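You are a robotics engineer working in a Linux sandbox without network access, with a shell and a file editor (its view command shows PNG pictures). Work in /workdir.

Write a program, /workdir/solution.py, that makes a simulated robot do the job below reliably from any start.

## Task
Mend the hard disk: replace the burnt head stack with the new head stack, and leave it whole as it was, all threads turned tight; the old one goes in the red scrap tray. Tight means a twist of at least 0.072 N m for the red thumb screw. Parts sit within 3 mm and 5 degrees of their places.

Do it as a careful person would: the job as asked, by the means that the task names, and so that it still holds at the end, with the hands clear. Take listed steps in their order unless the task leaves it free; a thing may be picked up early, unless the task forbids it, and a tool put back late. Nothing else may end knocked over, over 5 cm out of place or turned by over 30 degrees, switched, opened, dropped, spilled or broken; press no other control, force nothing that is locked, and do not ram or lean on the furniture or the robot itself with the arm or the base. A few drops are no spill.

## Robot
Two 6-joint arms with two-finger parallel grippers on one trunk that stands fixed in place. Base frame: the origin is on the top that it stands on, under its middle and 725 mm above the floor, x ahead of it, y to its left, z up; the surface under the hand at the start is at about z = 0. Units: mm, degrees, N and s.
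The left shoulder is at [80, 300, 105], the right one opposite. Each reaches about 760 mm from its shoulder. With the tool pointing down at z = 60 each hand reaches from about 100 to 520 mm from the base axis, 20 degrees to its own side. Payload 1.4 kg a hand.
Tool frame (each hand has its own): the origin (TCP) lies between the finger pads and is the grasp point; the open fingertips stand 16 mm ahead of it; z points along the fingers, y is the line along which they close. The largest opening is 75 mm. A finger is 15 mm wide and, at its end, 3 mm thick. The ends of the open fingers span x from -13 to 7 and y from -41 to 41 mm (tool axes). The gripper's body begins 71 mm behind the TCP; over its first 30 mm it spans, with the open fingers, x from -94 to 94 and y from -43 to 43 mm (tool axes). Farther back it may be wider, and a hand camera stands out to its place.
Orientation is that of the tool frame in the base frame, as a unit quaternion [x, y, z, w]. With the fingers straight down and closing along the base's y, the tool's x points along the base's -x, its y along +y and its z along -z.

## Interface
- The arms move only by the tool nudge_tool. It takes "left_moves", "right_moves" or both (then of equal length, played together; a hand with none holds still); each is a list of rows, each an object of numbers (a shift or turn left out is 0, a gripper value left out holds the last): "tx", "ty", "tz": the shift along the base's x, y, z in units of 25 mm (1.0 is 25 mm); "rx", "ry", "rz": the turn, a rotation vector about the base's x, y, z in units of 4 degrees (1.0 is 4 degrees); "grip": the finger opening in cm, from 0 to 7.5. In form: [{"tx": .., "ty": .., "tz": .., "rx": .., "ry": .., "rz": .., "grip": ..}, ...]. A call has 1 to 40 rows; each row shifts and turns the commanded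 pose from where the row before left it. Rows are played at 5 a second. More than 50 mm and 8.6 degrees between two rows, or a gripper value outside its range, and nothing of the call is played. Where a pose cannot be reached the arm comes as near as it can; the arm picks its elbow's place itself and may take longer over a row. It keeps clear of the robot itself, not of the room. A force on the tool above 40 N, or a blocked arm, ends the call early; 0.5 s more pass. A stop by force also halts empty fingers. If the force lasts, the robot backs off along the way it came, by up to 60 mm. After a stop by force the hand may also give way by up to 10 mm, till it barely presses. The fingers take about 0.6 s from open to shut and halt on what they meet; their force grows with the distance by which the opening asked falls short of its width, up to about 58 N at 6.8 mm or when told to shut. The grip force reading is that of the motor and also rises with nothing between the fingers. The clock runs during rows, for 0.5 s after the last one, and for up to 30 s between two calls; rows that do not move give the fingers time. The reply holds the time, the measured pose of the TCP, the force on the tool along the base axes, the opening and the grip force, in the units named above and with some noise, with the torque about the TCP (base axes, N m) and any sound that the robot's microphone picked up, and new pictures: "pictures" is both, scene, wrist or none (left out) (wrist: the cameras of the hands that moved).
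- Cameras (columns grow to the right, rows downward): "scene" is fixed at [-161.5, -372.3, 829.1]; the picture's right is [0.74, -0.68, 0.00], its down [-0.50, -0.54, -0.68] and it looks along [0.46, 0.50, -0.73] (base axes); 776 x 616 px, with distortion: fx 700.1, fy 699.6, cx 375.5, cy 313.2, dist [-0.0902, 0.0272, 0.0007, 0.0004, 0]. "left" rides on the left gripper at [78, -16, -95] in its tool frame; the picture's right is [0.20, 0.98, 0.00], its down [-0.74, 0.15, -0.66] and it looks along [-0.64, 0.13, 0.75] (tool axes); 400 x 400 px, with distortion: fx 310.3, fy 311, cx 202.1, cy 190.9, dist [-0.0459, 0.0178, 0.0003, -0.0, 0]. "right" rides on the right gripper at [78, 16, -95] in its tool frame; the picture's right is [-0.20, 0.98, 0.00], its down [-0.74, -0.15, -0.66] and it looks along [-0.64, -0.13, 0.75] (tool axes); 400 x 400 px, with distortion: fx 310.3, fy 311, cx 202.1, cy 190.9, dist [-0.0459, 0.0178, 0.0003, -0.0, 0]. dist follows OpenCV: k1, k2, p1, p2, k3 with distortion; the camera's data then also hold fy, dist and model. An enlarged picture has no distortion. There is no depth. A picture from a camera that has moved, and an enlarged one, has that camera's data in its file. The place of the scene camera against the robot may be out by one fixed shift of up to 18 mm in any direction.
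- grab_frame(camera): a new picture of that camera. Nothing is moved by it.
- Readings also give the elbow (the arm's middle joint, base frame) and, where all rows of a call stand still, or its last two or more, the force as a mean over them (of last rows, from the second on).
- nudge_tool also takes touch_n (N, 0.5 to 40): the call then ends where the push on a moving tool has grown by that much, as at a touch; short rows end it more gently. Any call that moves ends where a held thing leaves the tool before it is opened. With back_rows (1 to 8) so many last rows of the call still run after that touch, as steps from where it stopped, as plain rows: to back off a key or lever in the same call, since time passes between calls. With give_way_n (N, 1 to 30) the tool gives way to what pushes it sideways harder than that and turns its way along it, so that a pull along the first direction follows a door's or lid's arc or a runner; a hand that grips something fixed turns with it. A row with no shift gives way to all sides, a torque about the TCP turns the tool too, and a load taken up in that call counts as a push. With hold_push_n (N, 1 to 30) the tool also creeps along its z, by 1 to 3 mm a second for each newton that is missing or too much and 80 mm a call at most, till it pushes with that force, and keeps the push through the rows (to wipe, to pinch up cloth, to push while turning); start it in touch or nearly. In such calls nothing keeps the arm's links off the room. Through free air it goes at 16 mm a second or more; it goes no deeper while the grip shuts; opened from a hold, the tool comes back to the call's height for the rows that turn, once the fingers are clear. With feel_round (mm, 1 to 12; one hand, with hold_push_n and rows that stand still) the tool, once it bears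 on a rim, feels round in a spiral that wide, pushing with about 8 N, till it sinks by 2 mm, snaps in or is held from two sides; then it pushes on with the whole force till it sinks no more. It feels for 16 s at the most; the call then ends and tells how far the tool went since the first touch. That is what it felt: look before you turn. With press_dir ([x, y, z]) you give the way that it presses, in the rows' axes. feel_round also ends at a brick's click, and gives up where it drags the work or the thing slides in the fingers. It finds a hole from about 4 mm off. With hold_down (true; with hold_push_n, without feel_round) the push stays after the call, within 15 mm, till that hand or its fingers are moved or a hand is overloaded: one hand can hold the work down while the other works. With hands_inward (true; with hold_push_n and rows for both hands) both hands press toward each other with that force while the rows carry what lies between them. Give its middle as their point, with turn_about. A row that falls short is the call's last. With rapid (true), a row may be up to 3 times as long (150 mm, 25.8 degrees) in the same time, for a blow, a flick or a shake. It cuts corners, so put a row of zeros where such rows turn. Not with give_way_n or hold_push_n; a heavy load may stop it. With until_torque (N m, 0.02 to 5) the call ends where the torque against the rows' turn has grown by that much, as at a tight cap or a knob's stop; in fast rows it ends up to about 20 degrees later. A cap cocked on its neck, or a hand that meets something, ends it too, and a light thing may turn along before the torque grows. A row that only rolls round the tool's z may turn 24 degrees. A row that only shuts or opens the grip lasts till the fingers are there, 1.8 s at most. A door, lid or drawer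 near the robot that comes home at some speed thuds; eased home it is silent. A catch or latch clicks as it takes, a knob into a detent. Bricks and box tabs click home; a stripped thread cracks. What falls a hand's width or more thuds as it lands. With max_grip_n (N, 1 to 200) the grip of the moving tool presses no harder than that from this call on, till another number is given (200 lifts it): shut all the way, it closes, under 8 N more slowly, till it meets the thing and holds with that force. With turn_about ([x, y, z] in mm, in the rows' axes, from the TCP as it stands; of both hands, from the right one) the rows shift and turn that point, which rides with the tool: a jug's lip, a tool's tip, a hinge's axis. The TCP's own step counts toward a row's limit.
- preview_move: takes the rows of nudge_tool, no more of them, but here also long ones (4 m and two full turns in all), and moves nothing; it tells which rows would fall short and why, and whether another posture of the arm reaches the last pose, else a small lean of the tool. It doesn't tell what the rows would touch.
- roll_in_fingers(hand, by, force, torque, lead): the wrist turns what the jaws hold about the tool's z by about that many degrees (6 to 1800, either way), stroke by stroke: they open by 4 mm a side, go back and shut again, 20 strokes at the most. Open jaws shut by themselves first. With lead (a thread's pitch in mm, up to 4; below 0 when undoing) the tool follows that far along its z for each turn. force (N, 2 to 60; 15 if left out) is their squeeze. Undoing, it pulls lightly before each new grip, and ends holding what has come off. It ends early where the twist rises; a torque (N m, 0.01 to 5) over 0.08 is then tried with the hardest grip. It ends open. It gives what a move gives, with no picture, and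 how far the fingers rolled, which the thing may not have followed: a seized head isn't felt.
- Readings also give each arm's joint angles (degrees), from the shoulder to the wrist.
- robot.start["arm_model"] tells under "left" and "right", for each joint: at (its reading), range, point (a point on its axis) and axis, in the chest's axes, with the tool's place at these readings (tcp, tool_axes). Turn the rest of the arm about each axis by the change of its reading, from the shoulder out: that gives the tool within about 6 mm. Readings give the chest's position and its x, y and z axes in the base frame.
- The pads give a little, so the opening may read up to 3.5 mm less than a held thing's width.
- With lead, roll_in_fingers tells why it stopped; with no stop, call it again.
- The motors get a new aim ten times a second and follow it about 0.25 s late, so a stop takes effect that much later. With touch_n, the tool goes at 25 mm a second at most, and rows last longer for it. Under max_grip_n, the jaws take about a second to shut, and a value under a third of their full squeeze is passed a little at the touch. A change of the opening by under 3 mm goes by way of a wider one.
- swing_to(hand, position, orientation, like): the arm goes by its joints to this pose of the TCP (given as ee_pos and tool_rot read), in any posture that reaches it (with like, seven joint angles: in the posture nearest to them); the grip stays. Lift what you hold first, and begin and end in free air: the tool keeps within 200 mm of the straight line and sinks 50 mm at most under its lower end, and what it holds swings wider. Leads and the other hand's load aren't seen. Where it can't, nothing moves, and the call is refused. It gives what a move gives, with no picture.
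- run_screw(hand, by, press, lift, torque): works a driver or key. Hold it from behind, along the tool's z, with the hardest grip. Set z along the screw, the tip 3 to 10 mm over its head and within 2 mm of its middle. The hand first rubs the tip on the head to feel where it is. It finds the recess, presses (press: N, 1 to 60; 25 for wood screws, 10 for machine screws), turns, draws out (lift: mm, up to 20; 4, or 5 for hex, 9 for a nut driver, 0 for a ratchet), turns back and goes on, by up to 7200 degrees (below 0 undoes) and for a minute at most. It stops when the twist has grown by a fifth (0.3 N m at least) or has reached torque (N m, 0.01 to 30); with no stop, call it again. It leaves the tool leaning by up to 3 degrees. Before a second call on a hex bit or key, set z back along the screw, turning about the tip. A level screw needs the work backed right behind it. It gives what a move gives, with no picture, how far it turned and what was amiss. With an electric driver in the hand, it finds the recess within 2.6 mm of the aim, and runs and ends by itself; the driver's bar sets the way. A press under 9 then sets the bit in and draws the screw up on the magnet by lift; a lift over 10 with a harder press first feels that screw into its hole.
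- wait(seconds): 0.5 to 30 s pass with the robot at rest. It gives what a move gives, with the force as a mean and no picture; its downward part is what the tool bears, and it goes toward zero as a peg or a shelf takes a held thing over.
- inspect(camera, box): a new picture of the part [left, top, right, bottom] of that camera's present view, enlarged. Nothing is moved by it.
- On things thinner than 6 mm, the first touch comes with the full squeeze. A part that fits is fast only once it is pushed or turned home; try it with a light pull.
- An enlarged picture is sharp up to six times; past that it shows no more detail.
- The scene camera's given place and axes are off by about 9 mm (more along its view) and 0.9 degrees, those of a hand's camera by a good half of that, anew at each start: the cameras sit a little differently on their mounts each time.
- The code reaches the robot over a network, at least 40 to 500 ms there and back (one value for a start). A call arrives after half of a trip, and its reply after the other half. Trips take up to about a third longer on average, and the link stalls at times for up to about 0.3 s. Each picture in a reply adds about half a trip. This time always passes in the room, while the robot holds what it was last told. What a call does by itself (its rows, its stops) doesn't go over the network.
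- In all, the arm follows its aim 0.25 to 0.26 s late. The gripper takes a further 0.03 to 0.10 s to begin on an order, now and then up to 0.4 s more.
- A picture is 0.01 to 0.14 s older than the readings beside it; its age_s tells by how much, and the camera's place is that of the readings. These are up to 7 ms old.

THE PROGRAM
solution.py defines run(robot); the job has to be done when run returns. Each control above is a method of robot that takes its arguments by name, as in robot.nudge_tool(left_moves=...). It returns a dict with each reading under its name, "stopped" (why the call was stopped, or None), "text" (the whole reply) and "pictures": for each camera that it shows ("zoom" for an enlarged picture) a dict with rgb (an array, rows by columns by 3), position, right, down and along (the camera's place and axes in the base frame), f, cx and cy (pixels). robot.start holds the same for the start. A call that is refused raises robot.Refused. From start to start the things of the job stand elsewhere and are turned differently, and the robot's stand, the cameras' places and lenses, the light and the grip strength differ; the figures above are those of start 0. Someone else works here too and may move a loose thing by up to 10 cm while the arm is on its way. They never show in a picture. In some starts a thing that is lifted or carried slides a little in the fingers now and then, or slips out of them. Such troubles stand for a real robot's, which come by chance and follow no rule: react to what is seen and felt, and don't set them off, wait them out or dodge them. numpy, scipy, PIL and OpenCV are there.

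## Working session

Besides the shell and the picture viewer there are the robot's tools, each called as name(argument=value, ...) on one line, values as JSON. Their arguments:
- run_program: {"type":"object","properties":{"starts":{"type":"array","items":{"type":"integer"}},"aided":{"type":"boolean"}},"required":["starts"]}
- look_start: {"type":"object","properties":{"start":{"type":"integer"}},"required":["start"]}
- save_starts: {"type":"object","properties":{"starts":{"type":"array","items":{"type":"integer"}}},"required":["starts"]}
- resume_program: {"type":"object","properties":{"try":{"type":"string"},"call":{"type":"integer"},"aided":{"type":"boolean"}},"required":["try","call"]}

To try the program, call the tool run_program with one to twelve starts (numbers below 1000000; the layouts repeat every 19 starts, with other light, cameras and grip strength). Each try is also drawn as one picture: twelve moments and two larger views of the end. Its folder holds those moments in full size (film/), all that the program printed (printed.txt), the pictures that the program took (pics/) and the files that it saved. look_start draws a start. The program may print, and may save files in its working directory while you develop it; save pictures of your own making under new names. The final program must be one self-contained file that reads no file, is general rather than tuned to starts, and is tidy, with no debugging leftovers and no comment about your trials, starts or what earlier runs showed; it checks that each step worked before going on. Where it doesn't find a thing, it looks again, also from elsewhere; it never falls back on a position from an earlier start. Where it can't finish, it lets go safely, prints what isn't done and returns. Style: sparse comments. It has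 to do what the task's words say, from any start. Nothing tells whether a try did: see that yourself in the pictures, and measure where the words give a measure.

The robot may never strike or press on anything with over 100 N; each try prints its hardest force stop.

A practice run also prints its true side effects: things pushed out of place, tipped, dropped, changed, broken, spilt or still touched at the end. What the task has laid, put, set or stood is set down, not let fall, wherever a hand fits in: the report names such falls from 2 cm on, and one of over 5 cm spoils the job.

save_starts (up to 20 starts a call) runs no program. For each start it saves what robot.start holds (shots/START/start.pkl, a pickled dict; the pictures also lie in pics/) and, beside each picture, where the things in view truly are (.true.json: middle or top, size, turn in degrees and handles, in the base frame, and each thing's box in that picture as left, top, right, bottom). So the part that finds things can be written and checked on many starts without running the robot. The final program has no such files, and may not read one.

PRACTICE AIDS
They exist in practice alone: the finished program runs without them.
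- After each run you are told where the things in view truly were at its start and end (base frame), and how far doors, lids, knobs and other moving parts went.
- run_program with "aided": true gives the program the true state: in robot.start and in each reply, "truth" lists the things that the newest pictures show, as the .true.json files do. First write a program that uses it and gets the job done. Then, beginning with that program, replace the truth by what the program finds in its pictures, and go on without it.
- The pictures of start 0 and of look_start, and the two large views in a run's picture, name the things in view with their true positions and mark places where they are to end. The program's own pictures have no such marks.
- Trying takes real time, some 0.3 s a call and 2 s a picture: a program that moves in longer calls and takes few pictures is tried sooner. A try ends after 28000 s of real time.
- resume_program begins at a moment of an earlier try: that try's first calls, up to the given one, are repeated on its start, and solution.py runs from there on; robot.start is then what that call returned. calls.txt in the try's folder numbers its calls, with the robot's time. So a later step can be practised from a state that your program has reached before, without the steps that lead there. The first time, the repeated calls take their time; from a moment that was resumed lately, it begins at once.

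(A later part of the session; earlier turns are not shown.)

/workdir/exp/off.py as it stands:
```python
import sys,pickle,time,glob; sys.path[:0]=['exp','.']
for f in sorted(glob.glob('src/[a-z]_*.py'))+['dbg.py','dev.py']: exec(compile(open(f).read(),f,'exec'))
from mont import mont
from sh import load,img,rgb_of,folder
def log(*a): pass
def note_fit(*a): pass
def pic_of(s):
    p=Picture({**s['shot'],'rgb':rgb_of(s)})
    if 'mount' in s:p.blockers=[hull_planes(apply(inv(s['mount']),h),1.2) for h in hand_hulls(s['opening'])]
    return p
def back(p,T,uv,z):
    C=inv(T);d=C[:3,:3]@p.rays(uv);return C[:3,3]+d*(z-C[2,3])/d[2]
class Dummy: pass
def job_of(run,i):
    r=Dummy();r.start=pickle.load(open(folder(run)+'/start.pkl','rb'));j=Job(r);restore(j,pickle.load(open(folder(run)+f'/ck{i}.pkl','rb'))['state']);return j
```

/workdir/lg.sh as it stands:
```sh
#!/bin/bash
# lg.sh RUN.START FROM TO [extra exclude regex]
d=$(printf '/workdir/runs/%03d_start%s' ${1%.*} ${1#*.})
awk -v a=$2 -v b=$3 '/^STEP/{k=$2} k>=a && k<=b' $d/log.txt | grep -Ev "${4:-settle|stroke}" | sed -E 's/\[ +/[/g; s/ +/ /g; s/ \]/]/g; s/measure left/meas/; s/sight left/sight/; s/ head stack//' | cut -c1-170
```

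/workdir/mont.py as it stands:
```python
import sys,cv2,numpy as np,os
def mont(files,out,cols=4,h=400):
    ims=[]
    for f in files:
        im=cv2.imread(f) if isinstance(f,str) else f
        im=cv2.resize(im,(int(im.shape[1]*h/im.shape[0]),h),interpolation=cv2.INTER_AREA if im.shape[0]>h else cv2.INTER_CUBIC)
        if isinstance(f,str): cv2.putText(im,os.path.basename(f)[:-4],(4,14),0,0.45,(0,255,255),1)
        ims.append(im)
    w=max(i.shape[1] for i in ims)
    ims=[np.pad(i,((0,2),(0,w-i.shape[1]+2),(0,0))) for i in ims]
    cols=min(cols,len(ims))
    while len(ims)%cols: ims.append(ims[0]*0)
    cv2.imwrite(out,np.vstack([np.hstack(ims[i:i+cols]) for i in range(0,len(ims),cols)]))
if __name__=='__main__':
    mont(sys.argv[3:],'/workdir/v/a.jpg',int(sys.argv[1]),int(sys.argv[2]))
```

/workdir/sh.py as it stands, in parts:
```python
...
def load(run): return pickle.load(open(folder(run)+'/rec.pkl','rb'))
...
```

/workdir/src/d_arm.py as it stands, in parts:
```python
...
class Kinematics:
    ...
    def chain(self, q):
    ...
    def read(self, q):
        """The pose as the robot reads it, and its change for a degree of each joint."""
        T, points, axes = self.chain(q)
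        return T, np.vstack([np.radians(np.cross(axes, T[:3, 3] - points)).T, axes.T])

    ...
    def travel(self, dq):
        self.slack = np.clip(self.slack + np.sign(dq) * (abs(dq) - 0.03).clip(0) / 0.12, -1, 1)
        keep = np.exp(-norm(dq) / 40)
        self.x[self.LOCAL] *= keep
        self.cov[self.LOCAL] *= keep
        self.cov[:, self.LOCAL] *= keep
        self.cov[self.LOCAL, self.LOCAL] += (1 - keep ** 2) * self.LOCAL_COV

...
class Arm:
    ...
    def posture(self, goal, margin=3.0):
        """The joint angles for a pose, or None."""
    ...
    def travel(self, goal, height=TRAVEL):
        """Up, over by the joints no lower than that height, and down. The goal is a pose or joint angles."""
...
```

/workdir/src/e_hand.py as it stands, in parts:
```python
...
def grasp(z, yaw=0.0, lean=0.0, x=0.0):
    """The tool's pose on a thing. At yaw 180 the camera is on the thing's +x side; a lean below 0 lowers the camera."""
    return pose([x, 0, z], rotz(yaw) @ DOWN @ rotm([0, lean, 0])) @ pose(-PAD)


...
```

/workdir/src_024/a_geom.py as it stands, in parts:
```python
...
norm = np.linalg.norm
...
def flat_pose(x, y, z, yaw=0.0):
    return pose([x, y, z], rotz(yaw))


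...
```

run_program(starts=[20,21,23,24,25,26,27,30,32,35,36,37], aided=true)

```text
start 20: the program ran to its end; ended at 111 s after 62 calls; force stops 0; side effects: none; picture: runs/025_start20/film.png
truly, at the start (base frame, mm): new head stack middle [314.0, 104.0, 7.0], turned -176.0 degrees; hard disk cover middle [310.0, 0.0, 32.0], turned -90.0 degrees; red thumb screw middle [244.0, 44.0, 34.0], turned -90.0 degrees; red thumb screw middle [376.0, 43.0, 34.0], turned -90.0 degrees; red thumb screw middle [244.0, -43.0, 34.0], turned -90.0 degrees; red thumb screw middle [376.0, -44.0, 34.0], turned -90.0 degrees; red scrap tray top [445.0, 160.0, 4.0], turned -90.0 degrees; slim laptop drive middle [465.0, -350.0, 23.0], turned -90.0 degrees; orange sealing frame middle [302.0, -355.0, 7.0], turned -88.0 degrees; screw holder middle [340.0, 165.0, 6.0], turned -90.0 degrees; red scrap tray middle [445.0, 160.0, 12.0], turned -90.0 degrees; yellow shock pad middle [460.0, -445.0, 3.0], turned -96.0 degrees; head stack stand middle [258.0, 165.0, 12.0], turned -90.0 degrees; bridge board middle [440.0, -520.0, 8.0], turned -85.0 degrees; rugged case shell middle [310.0, -520.0, 23.0], turned -90.0 degrees; hard disk leaflet middle [629.0, 80.0, 133.0], turned -90.0 degrees
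truly, at the end (base frame, mm): new head stack middle [202.0, 131.0, 7.0], turned -89.0 degrees; hard disk cover middle [310.0, 0.0, 32.0], turned -90.0 degrees; red thumb screw middle [244.0, 44.0, 34.0], turned -90.0 degrees; red thumb screw middle [376.0, 43.0, 34.0], turned -90.0 degrees; red thumb screw middle [244.0, -43.0, 34.0], turned -90.0 degrees; red thumb screw middle [376.0, -44.0, 34.0], turned -90.0 degrees; red scrap tray top [445.0, 160.0, 4.0], turned -90.0 degrees; screw holder middle [340.0, 165.0, 6.0], turned -90.0 degrees; head stack stand middle [258.0, 165.0, 12.0], turned -90.0 degrees; red scrap tray middle [445.0, 160.0, 12.0], turned -90.0 degrees; rugged case shell middle [310.0, -520.0, 23.0], turned -90.0 degrees; rugged case lid middle [302.0, -685.0, 6.0], turned -92.0 degrees; hard disk body middle [310.0, 0.0, 17.0], turned -90.0 degrees; orange sealing frame middle [302.0, -355.0, 7.0], turned -88.0 degrees; hard disk leaflet middle [629.0, 80.0, 133.0], turned -90.0 degrees; slim laptop drive middle [465.0, -350.0, 23.0], turned -90.0 degrees

start 21: the program ran to its end; ended at 108 s after 67 calls; force stops 0; side effects: none; picture: runs/025_start21/film.png
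truly, at the start (base frame, mm): new head stack middle [90.0, 79.0, 12.0], turned 1.0 degrees; hard disk cover middle [260.0, 0.0, 32.0], turned -90.0 degrees; red thumb screw middle [194.0, 44.0, 34.0], turned -90.0 degrees; red thumb screw middle [326.0, 43.0, 34.0], turned -90.0 degrees; red thumb screw middle [194.0, -43.0, 34.0], turned -90.0 degrees; red thumb screw middle [326.0, -44.0, 34.0], turned -90.0 degrees; red scrap tray top [403.0, 46.0, 4.0], turned -95.0 degrees; slim laptop drive middle [415.0, -350.0, 23.0], turned -90.0 degrees; drive rest middle [415.0, -350.0, 9.0], turned -90.0 degrees; yellow shock pad middle [410.0, -445.0, 3.0], turned -96.0 degrees; orange sealing frame middle [252.0, -355.0, 7.0], turned -88.0 degrees; screw holder middle [290.0, 165.0, 6.0], turned -90.0 degrees; bridge board middle [390.0, -520.0, 8.0], turned -85.0 degrees; red scrap tray middle [403.0, 46.0, 12.0], turned -95.0 degrees; rugged case shell middle [260.0, -520.0, 23.0], turned -90.0 degrees; portable drive leaflet middle [584.0, -520.0, 133.0], turned -90.0 degrees
truly, at the end (base frame, mm): new head stack middle [167.0, 108.0, 7.0], turned -89.0 degrees; hard disk cover middle [260.0, 0.0, 32.0], turned -90.0 degrees; red thumb screw middle [194.0, 44.0, 34.0], turned -90.0 degrees; red thumb screw middle [326.0, 43.0, 34.0], turned -90.0 degrees; red thumb screw middle [194.0, -43.0, 34.0], turned -90.0 degrees; red thumb screw middle [326.0, -44.0, 34.0], turned -90.0 degrees; screw holder middle [290.0, 165.0, 6.0], turned -90.0 degrees; rugged case shell middle [260.0, -520.0, 23.0], turned -90.0 degrees; rugged case lid middle [252.0, -685.0, 6.0], turned -92.0 degrees; hard disk body middle [260.0, 0.0, 17.0], turned -90.0 degrees; red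 scrap tray middle [403.0, 46.0, 12.0], turned -95.0 degrees; head stack stand middle [96.0, 133.0, 12.0], turned -127.0 degrees; bridge board middle [390.0, -520.0, 8.0], turned -85.0 degrees; orange sealing frame middle [252.0, -355.0, 7.0], turned -88.0 degrees; yellow shock pad middle [410.0, -445.0, 3.0], turned -96.0 degrees; hard disk leaflet middle [589.0, 25.0, 133.0], turned -91.0 degrees

start 23: the program ran to its end; ended at 118 s after 59 calls; force stops 0; side effects: none; picture: runs/025_start23/film.png
truly, at the start (base frame, mm): new head stack middle [121.0, 87.0, 7.0], turned -134.0 degrees; hard disk cover middle [310.0, 50.0, 32.0], turned -90.0 degrees; red thumb screw middle [244.0, 94.0, 34.0], turned -90.0 degrees; red thumb screw middle [244.0, 7.0, 34.0], turned -90.0 degrees; red thumb screw middle [376.0, 6.0, 34.0], turned -90.0 degrees; red scrap tray top [445.0, 210.0, 4.0], turned -90.0 degrees; slim laptop drive middle [465.0, -300.0, 23.0], turned -90.0 degrees; drive rest middle [465.0, -300.0, 9.0], turned -90.0 degrees; red scrap tray middle [445.0, 210.0, 12.0], turned -90.0 degrees; screw holder middle [340.0, 215.0, 6.0], turned -90.0 degrees; orange sealing frame middle [302.0, -305.0, 7.0], turned -88.0 degrees; yellow shock pad middle [460.0, -395.0, 3.0], turned -96.0 degrees; head stack stand middle [258.0, 215.0, 12.0], turned -90.0 degrees; bridge board middle [440.0, -470.0, 8.0], turned -85.0 degrees; rugged case shell middle [310.0, -470.0, 23.0], turned -90.0 degrees; hard disk body middle [310.0, 50.0, 17.0], turned -90.0 degrees
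truly, at the end (base frame, mm): new head stack middle [194.0, 160.0, 7.0], turned -88.0 degrees; hard disk cover middle [310.0, 50.0, 32.0], turned -90.0 degrees; red thumb screw middle [244.0, 94.0, 34.0], turned -90.0 degrees; red thumb screw middle [244.0, 7.0, 34.0], turned -90.0 degrees; red thumb screw middle [376.0, 6.0, 34.0], turned -90.0 degrees; red scrap tray top [445.0, 210.0, 4.0], turned -90.0 degrees; screw holder middle [340.0, 215.0, 6.0], turned -90.0 degrees; head stack stand middle [258.0, 215.0, 12.0], turned -90.0 degrees; red scrap tray middle [445.0, 210.0, 12.0], turned -90.0 degrees; rugged case lid middle [302.0, -635.0, 6.0], turned -92.0 degrees; hard disk body middle [310.0, 50.0, 17.0], turned -90.0 degrees; rugged case shell middle [310.0, -470.0, 23.0], turned -90.0 degrees; bridge board middle [440.0, -470.0, 8.0], turned -85.0 degrees; orange sealing frame middle [302.0, -305.0, 7.0], turned -88.0 degrees; hard disk leaflet middle [625.0, -17.0, 133.0], turned -87.0 degrees; yellow shock pad middle [460.0, -395.0, 3.0], turned -96.0 degrees

start 24: the program ran to its end; ended at 102 s after 61 calls; force stops 0; side effects: none; picture: runs/025_start24/film.png
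truly, at the start (base frame, mm): new head stack middle [118.0, 5.0, 7.0], turned 165.0 degrees; hard disk cover middle [310.0, 50.0, 32.0], turned -90.0 degrees; red thumb screw middle [244.0, 94.0, 34.0], turned -90.0 degrees; red thumb screw middle [376.0, 93.0, 34.0], turned -90.0 degrees; red thumb screw middle [244.0, 7.0, 34.0], turned -90.0 degrees; red thumb screw middle [376.0, 6.0, 34.0], turned -90.0 degrees; red scrap tray top [445.0, 210.0, 4.0], turned -90.0 degrees; slim laptop drive middle [465.0, -300.0, 23.0], turned -90.0 degrees; red scrap tray middle [445.0, 210.0, 12.0], turned -90.0 degrees; screw holder middle [340.0, 215.0, 6.0], turned -90.0 degrees; orange sealing frame middle [302.0, -305.0, 7.0], turned -88.0 degrees; yellow shock pad middle [460.0, -395.0, 3.0], turned -96.0 degrees; head stack stand middle [258.0, 215.0, 12.0], turned -90.0 degrees; bridge board middle [440.0, -470.0, 8.0], turned -85.0 degrees; rugged case shell middle [310.0, -470.0, 23.0], turned -90.0 degrees; hard disk body middle [310.0, 50.0, 17.0], turned -90.0 degrees
truly, at the end (base frame, mm): new head stack middle [194.0, 159.0, 7.0], turned -89.0 degrees; hard disk cover middle [310.0, 50.0, 32.0], turned -90.0 degrees; red thumb screw middle [244.0, 94.0, 34.0], turned -90.0 degrees; red thumb screw middle [376.0, 93.0, 34.0], turned -90.0 degrees; red thumb screw middle [244.0, 7.0, 34.0], turned -90.0 degrees; red thumb screw middle [376.0, 6.0, 34.0], turned -90.0 degrees; red scrap tray top [445.0, 210.0, 4.0], turned -90.0 degrees; screw holder middle [340.0, 215.0, 6.0], turned -90.0 degrees; head stack stand middle [258.0, 215.0, 12.0], turned -90.0 degrees; red scrap tray middle [445.0, 210.0, 12.0], turned -90.0 degrees; rugged case lid middle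 [302.0, -635.0, 6.0], turned -92.0 degrees; hard disk body middle [310.0, 50.0, 17.0], turned -90.0 degrees; hard disk leaflet middle [616.0, 71.0, 133.0], turned -89.0 degrees; bridge board middle [440.0, -470.0, 8.0], turned -85.0 degrees; orange sealing frame middle [302.0, -305.0, 7.0], turned -88.0 degrees; yellow shock pad middle [460.0, -395.0, 3.0], turned -96.0 degrees

start 25: the program ran to its end; ended at 124 s after 61 calls; force stops 0; side effects: none; picture: runs/025_start25/film.png
truly, at the start (base frame, mm): new head stack middle [290.0, -95.0, 7.0], turned 11.0 degrees; hard disk cover middle [210.0, 0.0, 32.0], turned -90.0 degrees; red thumb screw middle [144.0, 44.0, 34.0], turned -90.0 degrees; red thumb screw middle [276.0, 43.0, 34.0], turned -90.0 degrees; red thumb screw middle [144.0, -43.0, 34.0], turned -90.0 degrees; red thumb screw middle [276.0, -44.0, 34.0], turned -90.0 degrees; red scrap tray top [345.0, 160.0, 4.0], turned -90.0 degrees; slim laptop drive middle [365.0, -350.0, 23.0], turned -90.0 degrees; red scrap tray middle [345.0, 160.0, 12.0], turned -90.0 degrees; yellow shock pad middle [360.0, -445.0, 3.0], turned -96.0 degrees; screw holder middle [240.0, 165.0, 6.0], turned -90.0 degrees; orange sealing frame middle [202.0, -355.0, 7.0], turned -88.0 degrees; portable drive leaflet middle [534.0, -520.0, 133.0], turned -90.0 degrees; hard disk leaflet middle [517.0, 25.0, 133.0], turned -90.0 degrees; head stack stand middle [158.0, 165.0, 12.0], turned -90.0 degrees; hard disk body middle [210.0, 0.0, 17.0], turned -90.0 degrees
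truly, at the end (base frame, mm): new head stack middle [104.0, 107.0, 7.0], turned -64.0 degrees; hard disk cover middle [210.0, 0.0, 32.0], turned -90.0 degrees; red thumb screw middle [144.0, 44.0, 34.0], turned -90.0 degrees; red thumb screw middle [276.0, 43.0, 34.0], turned -90.0 degrees; red thumb screw middle [144.0, -43.0, 34.0], turned -90.0 degrees; red thumb screw middle [276.0, -44.0, 34.0], turned -90.0 degrees; red scrap tray top [345.0, 160.0, 4.0], turned -90.0 degrees; screw holder middle [240.0, 165.0, 6.0], turned -90.0 degrees; head stack stand middle [158.0, 165.0, 12.0], turned -90.0 degrees; red scrap tray middle [345.0, 160.0, 12.0], turned -90.0 degrees; rugged case lid middle [202.0, -685.0, 6.0], turned -92.0 degrees; rugged case shell middle [210.0, -520.0, 23.0], turned -90.0 degrees; hard disk body middle [210.0, 0.0, 17.0], turned -90.0 degrees; orange sealing frame middle [202.0, -355.0, 7.0], turned -88.0 degrees; slim laptop drive middle [365.0, -350.0, 23.0], turned -90.0 degrees; portable drive leaflet middle [534.0, -520.0, 133.0], turned -90.0 degrees

start 26: the program ran to its end; ended at 24 s after 27 calls; force stops 0; side effects: none; picture: runs/025_start26/film.png
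truly, at the start (base frame, mm): new head stack middle [278.0, 132.0, 13.0], turned -90.0 degrees; hard disk cover middle [260.0, 0.0, 32.0], turned -90.0 degrees; red thumb screw middle [194.0, 44.0, 34.0], turned -90.0 degrees; red thumb screw middle [326.0, 43.0, 34.0], turned -90.0 degrees; red thumb screw middle [194.0, -43.0, 34.0], turned -90.0 degrees; red thumb screw middle [326.0, -44.0, 34.0], turned -90.0 degrees; red scrap tray top [395.0, 160.0, 4.0], turned -90.0 degrees; slim laptop drive middle [415.0, -350.0, 23.0], turned -90.0 degrees; red scrap tray middle [395.0, 160.0, 12.0], turned -90.0 degrees; yellow shock pad middle [410.0, -445.0, 3.0], turned -96.0 degrees; orange sealing frame middle [252.0, -355.0, 7.0], turned -88.0 degrees; screw holder middle [299.0, 156.0, 6.0], turned -87.0 degrees; head stack stand middle [208.0, 165.0, 12.0], turned -90.0 degrees; rugged case shell middle [260.0, -520.0, 23.0], turned -90.0 degrees; portable drive leaflet middle [584.0, -520.0, 133.0], turned -90.0 degrees; hard disk leaflet middle [561.0, -3.0, 133.0], turned -91.0 degrees
truly, at the end (base frame, mm): new head stack middle [278.0, 132.0, 13.0], turned -90.0 degrees; hard disk cover middle [260.0, 0.0, 32.0], turned -90.0 degrees; red thumb screw middle [194.0, 44.0, 34.0], turned -90.0 degrees; red thumb screw middle [326.0, 43.0, 34.0], turned -90.0 degrees; red thumb screw middle [194.0, -43.0, 34.0], turned -90.0 degrees; red thumb screw middle [326.0, -44.0, 34.0], turned -90.0 degrees; red scrap tray top [395.0, 160.0, 4.0], turned -90.0 degrees; folded teal t-shirt middle [224.0, 578.0, 29.0], turned -89.0 degrees; folded teal t-shirt middle [231.0, 581.0, 9.0], turned -91.0 degrees; rugged case lid middle [252.0, -685.0, 6.0], turned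 -92.0 degrees; rugged case shell middle [260.0, -520.0, 23.0], turned -90.0 degrees; bridge board middle [390.0, -520.0, 8.0], turned -85.0 degrees; orange sealing frame middle [252.0, -355.0, 7.0], turned -88.0 degrees; yellow shock pad middle [410.0, -445.0, 3.0], turned -96.0 degrees; slim laptop drive middle [415.0, -350.0, 23.0], turned -90.0 degrees; portable drive leaflet middle [584.0, -520.0, 133.0], turned -90.0 degrees
Trouble in the step 'find the disk': the disk is not found.
Trouble in the step 'find the disk': the disk is not found.
Trouble in the step 'find the disk': the disk is not found.
Not done: find the disk; lay the new head stack ready; find the screw holder; take out screw 1; take out screw 2; take out screw 3; take out screw 4; take off the cover; take off the magnet; put the burnt head stack in the tray; fit the new head stack; fit the magnet; fit the cover; fit and tighten screw 1; fit and tighten screw 2; fit and tighten screw 3; fit and tighten screw 4.

start 27: the program ran to its end; ended at 85 s after 63 calls; force stops 0; side effects: hd head is still touched; picture: runs/025_start27/film.png
truly, at the start (base frame, mm): new head stack middle [312.0, 300.0, 9.0], turned 88.0 degrees; hard disk cover middle [310.0, 100.0, 32.0], turned -90.0 degrees; red thumb screw middle [244.0, 144.0, 34.0], turned -90.0 degrees; red thumb screw middle [376.0, 143.0, 34.0], turned -90.0 degrees; red thumb screw middle [244.0, 57.0, 34.0], turned -90.0 degrees; red thumb screw middle [376.0, 56.0, 34.0], turned -90.0 degrees; red scrap tray top [445.0, 260.0, 4.0], turned -90.0 degrees; red scrap tray middle [445.0, 260.0, 12.0], turned -90.0 degrees; screw holder middle [340.0, 265.0, 6.0], turned -90.0 degrees; slim laptop drive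 middle [465.0, -250.0, 23.0], turned -90.0 degrees; yellow shock pad middle [460.0, -345.0, 3.0], turned -96.0 degrees; orange sealing frame middle [302.0, -255.0, 7.0], turned -88.0 degrees; bridge board middle [440.0, -420.0, 8.0], turned -85.0 degrees; head stack stand middle [258.0, 265.0, 12.0], turned -90.0 degrees; rugged case shell middle [310.0, -420.0, 23.0], turned -90.0 degrees; hard disk body middle [310.0, 100.0, 17.0], turned -90.0 degrees
truly, at the end (base frame, mm): new head stack middle [250.0, 255.0, 60.0], turned 20.0 degrees; hard disk cover middle [310.0, 100.0, 32.0], turned -90.0 degrees; red thumb screw middle [244.0, 144.0, 34.0], turned -90.0 degrees; red thumb screw middle [376.0, 143.0, 34.0], turned -90.0 degrees; red thumb screw middle [244.0, 57.0, 34.0], turned -90.0 degrees; red thumb screw middle [376.0, 56.0, 34.0], turned -90.0 degrees; red scrap tray top [445.0, 260.0, 4.0], turned -90.0 degrees; head stack stand middle [258.0, 265.0, 12.0], turned -90.0 degrees; screw holder middle [340.0, 265.0, 6.0], turned -90.0 degrees; rugged case lid middle [302.0, -585.0, 6.0], turned -92.0 degrees; hard disk body middle [310.0, 100.0, 17.0], turned -90.0 degrees; red scrap tray middle [445.0, 260.0, 12.0], turned -90.0 degrees; hard disk leaflet middle [614.0, 100.0, 133.0], turned -90.0 degrees; orange sealing frame middle [302.0, -255.0, 7.0], turned -88.0 degrees; folded teal t-shirt middle [274.0, 678.0, 29.0], turned -89.0 degrees; folded teal t-shirt middle [281.0, 681.0, 9.0], turned -91.0 degrees
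Trouble in the step 'lay the new head stack ready': the arm fell short.
Trouble in the step 'lay the new head stack ready': the arm fell short.
Trouble in the step 'lay the new head stack ready': the arm fell short.
Not done: lay the new head stack ready; find the screw holder; take out screw 1; take out screw 2; take out screw 3; take out screw 4; take off the cover; take off the magnet; put the burnt head stack in the tray; fit the new head stack; fit the magnet; fit the cover; fit and tighten screw 1; fit and tighten screw 2; fit and tighten screw 3; fit and tighten screw 4.
Trouble in the step 'set down what is held': the arm fell short.
Trouble in the step 'set down what is held': the arm fell short.
Trouble in the step 'set down what is held': the arm fell short.

start 30: the program ran to its end; ended at 100 s after 58 calls; force stops 0; side effects: none; picture: runs/025_start30/film.png
truly, at the start (base frame, mm): new head stack middle [379.0, 244.0, 19.0], turned -10.0 degrees; hard disk cover middle [310.0, 50.0, 32.0], turned -90.0 degrees; red thumb screw middle [244.0, 94.0, 34.0], turned -90.0 degrees; red thumb screw middle [376.0, 93.0, 34.0], turned -90.0 degrees; red thumb screw middle [244.0, 7.0, 34.0], turned -90.0 degrees; red thumb screw middle [376.0, 6.0, 34.0], turned -90.0 degrees; red scrap tray top [470.0, 121.0, 4.0], turned 90.0 degrees; screw holder middle [386.0, 256.0, 6.0], turned -88.0 degrees; slim laptop drive middle [465.0, -300.0, 23.0], turned -90.0 degrees; orange sealing frame middle [302.0, -305.0, 7.0], turned -88.0 degrees; yellow shock pad middle [460.0, -395.0, 3.0], turned -96.0 degrees; head stack stand middle [258.0, 215.0, 12.0], turned -90.0 degrees; red scrap tray middle [470.0, 121.0, 12.0], turned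 90.0 degrees; bridge board middle [440.0, -470.0, 8.0], turned -85.0 degrees; rugged case shell middle [310.0, -470.0, 23.0], turned -90.0 degrees; hard disk body middle [310.0, 50.0, 17.0], turned -90.0 degrees
truly, at the end (base frame, mm): new head stack middle [194.0, 153.0, 7.0], turned -90.0 degrees; hard disk cover middle [310.0, 50.0, 32.0], turned -90.0 degrees; red thumb screw middle [244.0, 94.0, 34.0], turned -90.0 degrees; red thumb screw middle [376.0, 93.0, 34.0], turned -90.0 degrees; red thumb screw middle [244.0, 7.0, 34.0], turned -90.0 degrees; red thumb screw middle [376.0, 6.0, 34.0], turned -90.0 degrees; red scrap tray top [470.0, 121.0, 4.0], turned 90.0 degrees; screw holder middle [386.0, 256.0, 6.0], turned -88.0 degrees; head stack stand middle [258.0, 215.0, 12.0], turned -90.0 degrees; rugged case lid middle [302.0, -635.0, 6.0], turned -92.0 degrees; red scrap tray middle [470.0, 121.0, 12.0], turned 90.0 degrees; hard disk body middle [310.0, 50.0, 17.0], turned -90.0 degrees; hard disk leaflet middle [634.0, 50.0, 133.0], turned -90.0 degrees; orange sealing frame middle [302.0, -305.0, 7.0], turned -88.0 degrees; yellow shock pad middle [460.0, -395.0, 3.0], turned -96.0 degrees; folded teal t-shirt middle [274.0, 628.0, 29.0], turned -89.0 degrees

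start 32: the program ran to its end; ended at 124 s after 64 calls; force stops 0; side effects: none; picture: runs/025_start32/film.png
truly, at the start (base frame, mm): new head stack middle [362.0, -147.0, 7.0], turned 78.0 degrees; hard disk cover middle [260.0, 0.0, 32.0], turned -90.0 degrees; red thumb screw middle [194.0, 44.0, 34.0], turned -90.0 degrees; red thumb screw middle [326.0, 43.0, 34.0], turned -90.0 degrees; red thumb screw middle [194.0, -43.0, 34.0], turned -90.0 degrees; red thumb screw middle [326.0, -44.0, 34.0], turned -90.0 degrees; red scrap tray top [395.0, 160.0, 4.0], turned -90.0 degrees; slim laptop drive middle [415.0, -350.0, 23.0], turned -90.0 degrees; red scrap tray middle [395.0, 160.0, 12.0], turned -90.0 degrees; yellow shock pad middle [410.0, -445.0, 3.0], turned -96.0 degrees; orange sealing frame middle [252.0, -355.0, 7.0], turned -88.0 degrees; screw holder middle [290.0, 165.0, 6.0], turned -90.0 degrees; head stack stand middle [208.0, 165.0, 12.0], turned -90.0 degrees; hard disk leaflet middle [587.0, 68.0, 133.0], turned -90.0 degrees; portable drive leaflet middle [584.0, -520.0, 133.0], turned -90.0 degrees; hard disk body middle [260.0, 0.0, 17.0], turned -90.0 degrees
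truly, at the end (base frame, mm): new head stack middle [132.0, 102.0, 7.0], turned 0.0 degrees; hard disk cover middle [260.0, 0.0, 32.0], turned -90.0 degrees; red thumb screw middle [194.0, 44.0, 34.0], turned -90.0 degrees; red thumb screw middle [326.0, 43.0, 34.0], turned -90.0 degrees; red thumb screw middle [194.0, -43.0, 34.0], turned -90.0 degrees; red thumb screw middle [326.0, -44.0, 34.0], turned -90.0 degrees; red scrap tray top [395.0, 160.0, 4.0], turned -90.0 degrees; screw holder middle [290.0, 165.0, 6.0], turned -90.0 degrees; head stack stand middle [208.0, 165.0, 12.0], turned -90.0 degrees; red scrap tray middle [395.0, 160.0, 12.0], turned -90.0 degrees; rugged case lid middle [252.0, -685.0, 6.0], turned -92.0 degrees; rugged case shell middle [260.0, -520.0, 23.0], turned -90.0 degrees; hard disk body middle [260.0, 0.0, 17.0], turned -90.0 degrees; orange sealing frame middle [252.0, -355.0, 7.0], turned -88.0 degrees; hard disk leaflet middle [591.0, 71.0, 133.0], turned -91.0 degrees; slim laptop drive middle [415.0, -350.0, 23.0], turned -90.0 degrees

start 35: the program ran to its end; ended at 54 s after 30 calls; force stops 0; side effects: none; picture: runs/025_start35/film.png
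truly, at the start (base frame, mm): new head stack middle [125.0, 29.0, 7.0], turned -30.0 degrees; hard disk cover middle [310.0, 50.0, 32.0], turned -90.0 degrees; red thumb screw middle [244.0, 94.0, 34.0], turned -90.0 degrees; red thumb screw middle [376.0, 93.0, 34.0], turned -90.0 degrees; red thumb screw middle [244.0, 7.0, 34.0], turned -90.0 degrees; red thumb screw middle [376.0, 6.0, 34.0], turned -90.0 degrees; red scrap tray top [445.0, 210.0, 4.0], turned -90.0 degrees; slim laptop drive middle [465.0, -300.0, 23.0], turned -90.0 degrees; red scrap tray middle [445.0, 210.0, 12.0], turned -90.0 degrees; screw holder middle [340.0, 215.0, 6.0], turned -90.0 degrees; orange sealing frame middle [302.0, -305.0, 7.0], turned -88.0 degrees; yellow shock pad middle [460.0, -395.0, 3.0], turned -96.0 degrees; head stack stand middle [258.0, 215.0, 12.0], turned -90.0 degrees; bridge board middle [440.0, -470.0, 8.0], turned -85.0 degrees; rugged case shell middle [310.0, -470.0, 23.0], turned -90.0 degrees; hard disk body middle [310.0, 50.0, 17.0], turned -90.0 degrees
truly, at the end (base frame, mm): new head stack middle [125.0, 29.0, 7.0], turned -30.0 degrees; hard disk cover middle [310.0, 50.0, 32.0], turned -90.0 degrees; red thumb screw middle [244.0, 94.0, 34.0], turned -90.0 degrees; red thumb screw middle [376.0, 93.0, 34.0], turned -90.0 degrees; red thumb screw middle [244.0, 7.0, 34.0], turned -90.0 degrees; red thumb screw middle [376.0, 6.0, 34.0], turned -90.0 degrees; red scrap tray top [445.0, 210.0, 4.0], turned -90.0 degrees; screw holder middle [340.0, 215.0, 6.0], turned -90.0 degrees; head stack stand middle [258.0, 215.0, 12.0], turned -90.0 degrees; red scrap tray middle [445.0, 210.0, 12.0], turned -90.0 degrees; rugged case lid middle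 [302.0, -635.0, 6.0], turned -92.0 degrees; hard disk body middle [310.0, 50.0, 17.0], turned -90.0 degrees; hard disk leaflet middle [629.0, 39.0, 133.0], turned -90.0 degrees; orange sealing frame middle [302.0, -305.0, 7.0], turned -88.0 degrees; yellow shock pad middle [460.0, -395.0, 3.0], turned -96.0 degrees; folded teal t-shirt middle [274.0, 628.0, 29.0], turned -89.0 degrees

start 36: the program ran to its end; ended at 124 s after 62 calls; force stops 0; side effects: none; picture: runs/025_start36/film.png
truly, at the start (base frame, mm): new head stack middle [130.0, 192.0, 9.0], turned -112.0 degrees; hard disk cover middle [260.0, 0.0, 32.0], turned -90.0 degrees; red thumb screw middle [194.0, 44.0, 34.0], turned -90.0 degrees; red thumb screw middle [326.0, 43.0, 34.0], turned -90.0 degrees; red thumb screw middle [194.0, -43.0, 34.0], turned -90.0 degrees; red thumb screw middle [326.0, -44.0, 34.0], turned -90.0 degrees; red scrap tray top [395.0, 160.0, 4.0], turned -90.0 degrees; slim laptop drive middle [415.0, -350.0, 23.0], turned -90.0 degrees; red scrap tray middle [395.0, 160.0, 12.0], turned -90.0 degrees; yellow shock pad middle [410.0, -445.0, 3.0], turned -96.0 degrees; orange sealing frame middle [252.0, -355.0, 7.0], turned -88.0 degrees; screw holder middle [290.0, 165.0, 6.0], turned -90.0 degrees; hard disk leaflet middle [571.0, 98.0, 133.0], turned -92.0 degrees; portable drive leaflet middle [584.0, -520.0, 133.0], turned -90.0 degrees; head stack stand middle [167.0, 143.0, 12.0], turned -95.0 degrees; hard disk body middle [260.0, 0.0, 17.0], turned -90.0 degrees
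truly, at the end (base frame, mm): new head stack middle [117.0, 77.0, 7.0], turned -65.0 degrees; hard disk cover middle [260.0, 0.0, 32.0], turned -90.0 degrees; red thumb screw middle [194.0, 44.0, 34.0], turned -90.0 degrees; red thumb screw middle [326.0, 43.0, 34.0], turned -90.0 degrees; red thumb screw middle [194.0, -43.0, 34.0], turned -90.0 degrees; red thumb screw middle [326.0, -44.0, 34.0], turned -90.0 degrees; red scrap tray top [395.0, 160.0, 4.0], turned -90.0 degrees; screw holder middle [290.0, 165.0, 6.0], turned -90.0 degrees; red scrap tray middle [395.0, 160.0, 12.0], turned -90.0 degrees; rugged case lid middle [252.0, -685.0, 6.0], turned -92.0 degrees; head stack stand middle [167.0, 143.0, 12.0], turned -95.0 degrees; rugged case shell middle [260.0, -520.0, 23.0], turned -90.0 degrees; hard disk body middle [260.0, 0.0, 17.0], turned -90.0 degrees; hard disk leaflet middle [571.0, 98.0, 133.0], turned -92.0 degrees; orange sealing frame middle [252.0, -355.0, 7.0], turned -88.0 degrees; slim laptop drive middle [415.0, -350.0, 23.0], turned -90.0 degrees

start 37: the program ran to its end; ended at 48 s after 30 calls; force stops 0; side effects: none; picture: runs/025_start37/film.png
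truly, at the start (base frame, mm): new head stack middle [115.0, 84.0, 7.0], turned 45.0 degrees; hard disk cover middle [260.0, 100.0, 32.0], turned -90.0 degrees; red thumb screw middle [194.0, 144.0, 34.0], turned -90.0 degrees; red thumb screw middle [326.0, 143.0, 34.0], turned -90.0 degrees; red thumb screw middle [194.0, 57.0, 34.0], turned -90.0 degrees; red thumb screw middle [326.0, 56.0, 34.0], turned -90.0 degrees; red scrap tray top [395.0, 260.0, 4.0], turned -90.0 degrees; slim laptop drive middle [415.0, -250.0, 23.0], turned -90.0 degrees; red scrap tray middle [395.0, 260.0, 12.0], turned -90.0 degrees; yellow shock pad middle [410.0, -345.0, 3.0], turned -96.0 degrees; screw holder middle [290.0, 265.0, 6.0], turned -90.0 degrees; bridge board middle [390.0, -420.0, 8.0], turned -85.0 degrees; rugged case shell middle [260.0, -420.0, 23.0], turned -90.0 degrees; head stack stand middle [208.0, 265.0, 12.0], turned -90.0 degrees; portable drive leaflet middle [584.0, -420.0, 133.0], turned -90.0 degrees; hard disk body middle [260.0, 100.0, 17.0], turned -90.0 degrees
truly, at the end (base frame, mm): new head stack middle [115.0, 84.0, 7.0], turned 45.0 degrees; hard disk cover middle [260.0, 100.0, 32.0], turned -90.0 degrees; red thumb screw middle [194.0, 144.0, 34.0], turned -90.0 degrees; red thumb screw middle [326.0, 143.0, 34.0], turned -90.0 degrees; red thumb screw middle [194.0, 57.0, 34.0], turned -90.0 degrees; red thumb screw middle [326.0, 56.0, 34.0], turned -90.0 degrees; red scrap tray top [395.0, 260.0, 4.0], turned -90.0 degrees; screw holder middle [290.0, 265.0, 6.0], turned -90.0 degrees; head stack stand middle [208.0, 265.0, 12.0], turned -90.0 degrees; red scrap tray middle [395.0, 260.0, 12.0], turned -90.0 degrees; rugged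 case lid middle [252.0, -585.0, 6.0], turned -92.0 degrees; hard disk body middle [260.0, 100.0, 17.0], turned -90.0 degrees; hard disk leaflet middle [574.0, 36.0, 133.0], turned -92.0 degrees; orange sealing frame middle [252.0, -255.0, 7.0], turned -88.0 degrees; folded teal t-shirt middle [224.0, 678.0, 29.0], turned -89.0 degrees; folded teal t-shirt middle [231.0, 681.0, 9.0], turned -91.0 degrees
```

```bash
cd /workdir; ./lg.sh 25.26 0 0 | head -8; ./lg.sh 25.27 1 1 | head -20; python3 - <<'E'
import pickle,numpy as np
D=pickle.load(open('/workdir/runs/025_start27/rec.pkl','rb'))
n=0
for i,(k,kw,o) in enumerate(D['rec']):
    if 'out of reach' in o['text'] and n<2: n+=1;print(i,len(kw['left_moves']),D['rec'][i-2][2].get('left_joint angles'),o['left_joint angles'],[l for l in o['text'].split('\n') if 'reach' in l])
E
grep -h "measure scene disk" runs/025_*/log.txt runs/024_*/log.txt | cut -c1-32 | tr '\n' ' '; python3 sh.py 3 480 25.26 10 10p 25.27 28
```

```text
STEP 0 find the disk calls 0 clock 0.0 #-1
mount left [-2.57 0.83 -3.54 -0.13 -0.04 0.14] 0.97 #1
mount right [-0.21 -1.09 4.73 -0.11 -0.19 -0.33] 0.96 #3
 spot disk [(0.71, [242.0, -5.0]), (0.33, [203.0, -5.0]), (0.32, [379.0, 141.0]), (0.29, [149.0, -5.0]), (0.29, [379.0, 186.0])] #9
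 measure scene disk 0.6 399 [-1.14 -1.27 5.68 -0.07 0.82 -0.48] #10
FAIL find the disk the disk is not found #10
 spot disk [(0.71, [242.0, -5.0]), (0.33, [203.0, -5.0]), (0.32, [379.0, 141.0]), (0.29, [149.0, -5.0]), (0.29, [379.0, 186.0])] #16
 measure scene disk 0.6 400 [-1.14 -1.27 5.67 -0.06 0.82 -0.48] #17
STEP 1 lay the new ready calls 25 clock None #18
 meas new 0.96 205 [-0.86 -0.86 -2.63 -0.27 0.37 -0.49] #19
 meas screw holder 0.97 150 [-0.9 1.76 0.89 -0.18 -0.05 -0.46] #20
 meas stand 1.0 61 [-0.16 1.33 0.39 -0.03 0.01 -0.42] #21
ways 12 [0.84, 0.87, 0.89, 0.89, 1.8] #21
place left [0. 0. 14. 18.82 -0. 179.01] to [195. 210.] 69.45 #22
 meas new 0.94 190 [-0.45 -0.61 4.22 0.1 0.12 0.48] #23
 meas new 0.97 196 [2.17 -0.04 -0.22 -0.08 -0.41 -0.22] #24
 meas new 0.93 142 [-0.4 0.44 0.53 0.08 0.02 0.03] #25
 close new 13.8 40.8 [-0.21 -0.54 13.73] #25
 hold new 0.91 106 [-0.13 -0.48 0.27 0.01 0.12 0.16] 13.8 #26
FAIL lay the new ready the arm fell short #26
place left [-0.11 -0.06 13.46 -17.87 -0.35 -178.98] to [195. 210.] 69.45 #27
FAIL lay the new ready the arm fell short #27
place left [-0.11 -0.06 13.46 -17.87 -0.35 -178.98] to [195. 210.] 69.45 #28
FAIL lay the new ready the arm fell short #28
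place left [-0.11 -0.06 13.46 -17.87 -0.35 -178.98] to [195. 210.] 69.45 #29
FAIL set down what is held the arm fell short #29
place left [-0.11 -0.06 13.46 -17.87 -0.35 -178.98] to [195. 210.] 69.45 #30
FAIL set down what is held the arm fell short #30
46 25 [-8.8, -24.0, 0.0, 145.5, 31.5, 93.4, 60.3] [7.9, -36.6, 0.0, 143.6, 42.9, 87.3, 7.3] ["left hand out of reach, approached as far as the arm can: row 10 (row 10: the arm would meet the robot's body; short by 5.0 mm and 6.0 degrees)"]
49 18 [7.8, -36.6, 0.0, 143.6, 43.1, 87.3, 6.4] [7.9, -37.9, 0.0, 143.6, 43.1, 87.3, 6.6] ["left hand out of reach, approached as far as the arm can: row 3 (row 3: the arm would meet the robot's body; short by 8.0 mm and 11.0 degrees)"]
  measure scene disk 0.86 478 [    measure scene disk 0.82 457 [-   measure scene disk 0.85 476 [-   measure scene disk 0.86 480 [-   measure scene disk 0.85 477 [    measure scene disk 0.6 399 [-1   measure scene disk 0.6 400 [-1   measure scene disk 0.6 400 [-1   measure scene disk 0.85 477 [-   measure scene disk 0.85 477 [-   measure scene disk 0.86 480 [-   measure scene disk 0.86 482 [-   measure scene disk 0.86 483 [-   measure scene disk 0.86 484 [-   measure scene disk 0.84 390 [-   measure scene disk 0.85 391 [    measure scene disk 0.85 391 [    measure scene disk 0.82 376 [-   measure scene disk 0.85 391 [-   measure scene disk 0.85 390 [-   measure scene disk 0.85 390 [- 
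```

View /workdir/v/a.jpg

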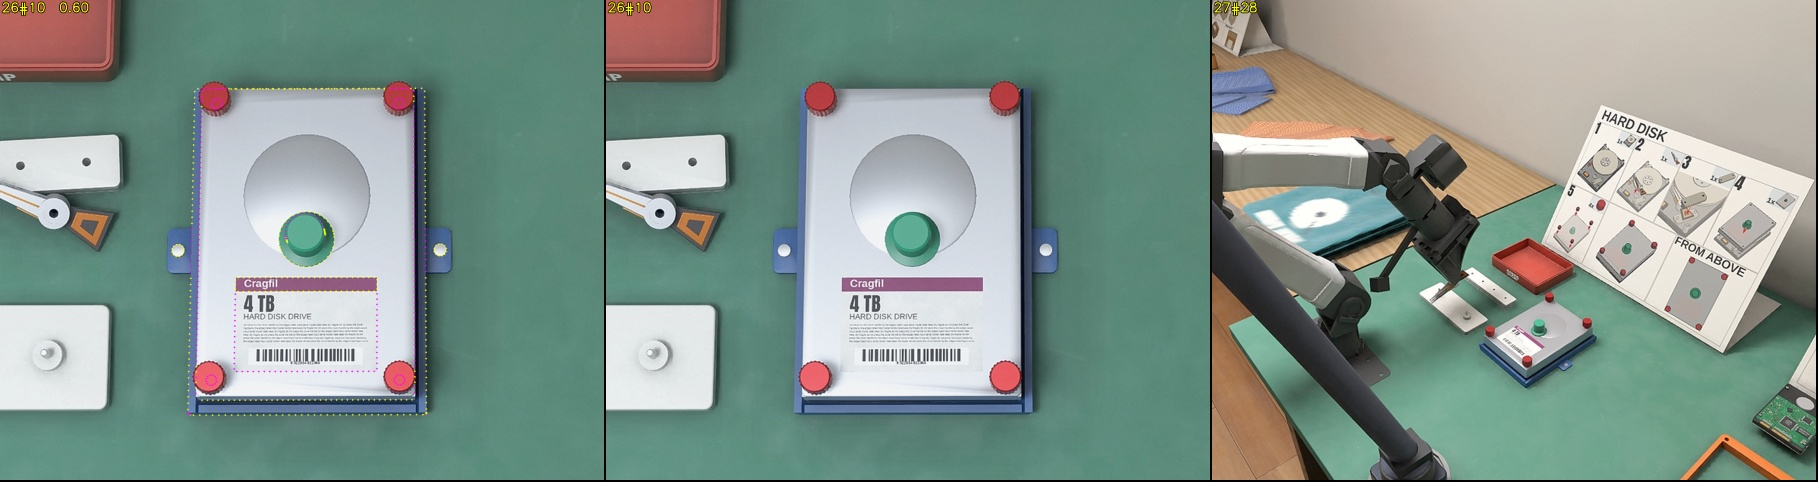

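save_starts(starts=[100,101,102,103,104,105,106,107,108,109,110,111,112,113,114,115,116,117,118,119])

```text
shots/100: start.pkl, pics/000_scene.true.json, pics/000_right.true.json, pics/000_left.true.json
shots/101: start.pkl, pics/000_scene.true.json, pics/000_right.true.json, pics/000_left.true.json
shots/102: start.pkl, pics/000_scene.true.json, pics/000_right.true.json, pics/000_left.true.json
shots/103: start.pkl, pics/000_scene.true.json, pics/000_right.true.json, pics/000_left.true.json
shots/104: start.pkl, pics/000_scene.true.json, pics/000_right.true.json, pics/000_left.true.json
shots/105: start.pkl, pics/000_scene.true.json, pics/000_right.true.json, pics/000_left.true.json
shots/106: start.pkl, pics/000_scene.true.json, pics/000_right.true.json, pics/000_left.true.json
shots/107: start.pkl, pics/000_scene.true.json, pics/000_right.true.json, pics/000_left.true.json
shots/108: start.pkl, pics/000_scene.true.json, pics/000_right.true.json, pics/000_left.true.json
shots/109: start.pkl, pics/000_scene.true.json, pics/000_right.true.json, pics/000_left.true.json
shots/110: start.pkl, pics/000_scene.true.json, pics/000_right.true.json, pics/000_left.true.json
shots/111: start.pkl, pics/000_scene.true.json, pics/000_right.true.json, pics/000_left.true.json
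shots/112: start.pkl, pics/000_scene.true.json, pics/000_right.true.json, pics/000_left.true.json
shots/113: start.pkl, pics/000_scene.true.json, pics/000_right.true.json, pics/000_left.true.json
shots/114: start.pkl, pics/000_scene.true.json, pics/000_right.true.json, pics/000_left.true.json
shots/115: start.pkl, pics/000_scene.true.json, pics/000_right.true.json, pics/000_left.true.json
shots/116: start.pkl, pics/000_scene.true.json, pics/000_right.true.json, pics/000_left.true.json
shots/117: start.pkl, pics/000_scene.true.json, pics/000_right.true.json, pics/000_left.true.json
shots/118: start.pkl, pics/000_scene.true.json, pics/000_right.true.json, pics/000_left.true.json
shots/119: start.pkl, pics/000_scene.true.json, pics/000_right.true.json, pics/000_left.true.json
```

```bash
cd /workdir && cat > exp/k2.py <<'E'
exec(open('exp/off.py').read())
j=job_of('25.27',1);h=j.left;print(h.kin.low,h.kin.high)
q=h.posture(flat_pose(195,210,0,69.45)@grasp(14,180,-12));print(q)
q=h.posture(flat_pose(195,210,26,69.45)@grasp(14,180,12));print(q)
h.q=np.array([7.8,-36.6,143.6,43.1,87.3,6.4]);h.follow=lambda p:print(np.array(p)[:8]);h.travel(q,78)
print(h.kin.chain(h.q)[1])
for f in sorted(glob.glob('shots/*/start.pkl')+glob.glob('runs/025_*/start.pkl')):
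    s=pickle.load(open(f,'rb'));p=s['pictures']['scene'];l=s['pictures']['left']
    if norm(np.array(p['position'])-[-161,-372,829])>150 or p['rgb'].shape[0]!=616 or l['rgb'].shape[0]!=400:print(f,np.round(p['position']),np.round(p['along'],2),round(p['f']),p['rgb'].shape,round(l['f']))
E
python3 exp/k2.py
```

```text
[-148.  -88.    2.  -88.    2. -118.] [173. 118. 175.  88. 178. 118.]
[ 36.19 -21.08 144.16  54.07  78.11 -74.27]
[ 56.88 -10.5  134.75  63.15  99.46 -53.43]
[[  7.8  -37.2  143.6   43.1   87.3    6.4 ]
 [  7.8  -37.46 143.6   43.1   87.3    6.4 ]
 [  9.76 -37.25 143.25  43.9   87.79   4.01]
 [ 12.71 -36.88 142.71  45.11  88.52   0.42]
 [ 17.62 -36.08 141.83  47.11  89.73  -5.57]
 [ 22.52 -35.05 140.94  49.12  90.95 -11.55]
 [ 27.43 -33.8  140.06  51.12  92.16 -17.53]
 [ 32.34 -32.31 139.17  53.13  93.38 -23.52]]
[[ 59.8  300.    64.1 ]
 [ 79.62 297.28 105.  ]
 [-76.35 318.65 316.97]
 [173.18 284.43 302.74]
 [243.58 274.87 258.26]
 [226.84 275.44 207.98]]
runs/025_start20/start.pkl [-270. -623.  972.] [ 0.51  0.55 -0.66] 770 (616, 776, 3) 310
runs/025_start21/start.pkl [-180.  399.  798.] [ 0.46 -0.44 -0.77] 770 (616, 776, 3) 310
runs/025_start23/start.pkl [-146.  468.  761.] [ 0.44 -0.54 -0.72] 721 (616, 776, 3) 310
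runs/025_start24/start.pkl [ -73. -536.  765.] [ 0.32  0.68 -0.66] 691 (616, 776, 3) 310
runs/025_start26/start.pkl [ 79. -46. 941.] [ 0.21 -0.   -0.98] 605 (616, 776, 3) 310
runs/025_start36/start.pkl [ -27. -468.  843.] [ 0.3   0.61 -0.74] 770 (616, 776, 3) 310
runs/025_start37/start.pkl [  10. -449.  835.] [ 0.29  0.64 -0.71] 770 (616, 776, 3) 310
shots/10/start.pkl [-92. 422. 760.] [ 0.42 -0.57 -0.7 ] 770 (616, 776, 3) 310
shots/101/start.pkl [ 34.  20. 972.] [ 0.19  0.03 -0.98] 615 (616, 776, 3) 310
shots/102/start.pkl [  22. -148.  916.] [ 0.29  0.2  -0.94] 708 (616, 776, 3) 310
shots/103/start.pkl [ 57. -64. 944.] [ 0.3   0.18 -0.94] 664 (616, 776, 3) 310
shots/105/start.pkl [-107.  375.  784.] [ 0.45 -0.51 -0.73] 770 (616, 776, 3) 310
shots/106/start.pkl [ -82.  -91. 1248.] [ 0.33  0.08 -0.94] 770 (616, 776, 3) 310
shots/107/start.pkl [-76.  32. 892.] [ 0.37 -0.02 -0.93] 713 (616, 776, 3) 310
shots/108/start.pkl [-216. -450.  657.] [ 0.63  0.53 -0.57] 770 (616, 776, 3) 310
shots/109/start.pkl [ -14. 1116.  547.] [ 0.23 -0.9  -0.37] 770 (616, 776, 3) 310
shots/11/start.pkl [  71. -432.  795.] [ 0.29  0.63 -0.72] 770 (616, 776, 3) 310
shots/110/start.pkl [-52. 389. 785.] [ 0.39 -0.53 -0.75] 770 (616, 776, 3) 310
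shots/111/start.pkl [ -30. -502.  784.] [ 0.29  0.65 -0.7 ] 694 (616, 776, 3) 310
shots/114/start.pkl [-230.  396.  773.] [ 0.51 -0.48 -0.71] 770 (616, 776, 3) 310
shots/115/start.pkl [  15. -470.  766.] [ 0.34  0.6  -0.72] 770 (616, 776, 3) 310
shots/117/start.pkl [-252. -518.  608.] [ 0.62  0.61 -0.5 ] 770 (616, 776, 3) 310
shots/119/start.pkl [ -18. -450.  853.] [ 0.26  0.61 -0.74] 710 (616, 776, 3) 310
shots/12/start.pkl [-244. -574. 1025.] [ 0.48  0.52 -0.7 ] 770 (616, 776, 3) 310
shots/13/start.pkl [-372.  742.  806.] [ 0.57 -0.61 -0.55] 770 (616, 776, 3) 310
shots/15/start.pkl [ -12. -169.  894.] [ 0.35  0.21 -0.91] 709 (616, 776, 3) 310
shots/16/start.pkl [  -7. -436.  842.] [ 0.29  0.61 -0.74] 693 (616, 776, 3) 310
shots/17/start.pkl [-289. -509.  653.] [ 0.57  0.64 -0.52] 655 (616, 776, 3) 310
shots/18/start.pkl [-42.  -5. 969.] [ 0.26  0.02 -0.97] 623 (616, 776, 3) 310
shots/3/start.pkl [-247. -539.  587.] [ 0.62  0.63 -0.47] 770 (616, 776, 3) 310
shots/4/start.pkl [  20. -451.  844.] [ 0.27  0.64 -0.72] 629 (616, 776, 3) 310
shots/5/start.pkl [ -93. -531.  760.] [ 0.35  0.67 -0.65] 688 (616, 776, 3) 310
shots/6/start.pkl [-45.   7. 955.] [ 0.25 -0.   -0.97] 724 (616, 776, 3) 310
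shots/7/start.pkl [-217. -610. 1019.] [ 0.44  0.55 -0.71] 770 (616, 776, 3) 310
shots/8/start.pkl [-203. -454.  611.] [ 0.62  0.61 -0.49] 678 (616, 776, 3) 310
shots/9/start.pkl [-197. -706.  917.] [ 0.44  0.65 -0.63] 770 (616, 776, 3) 310
```

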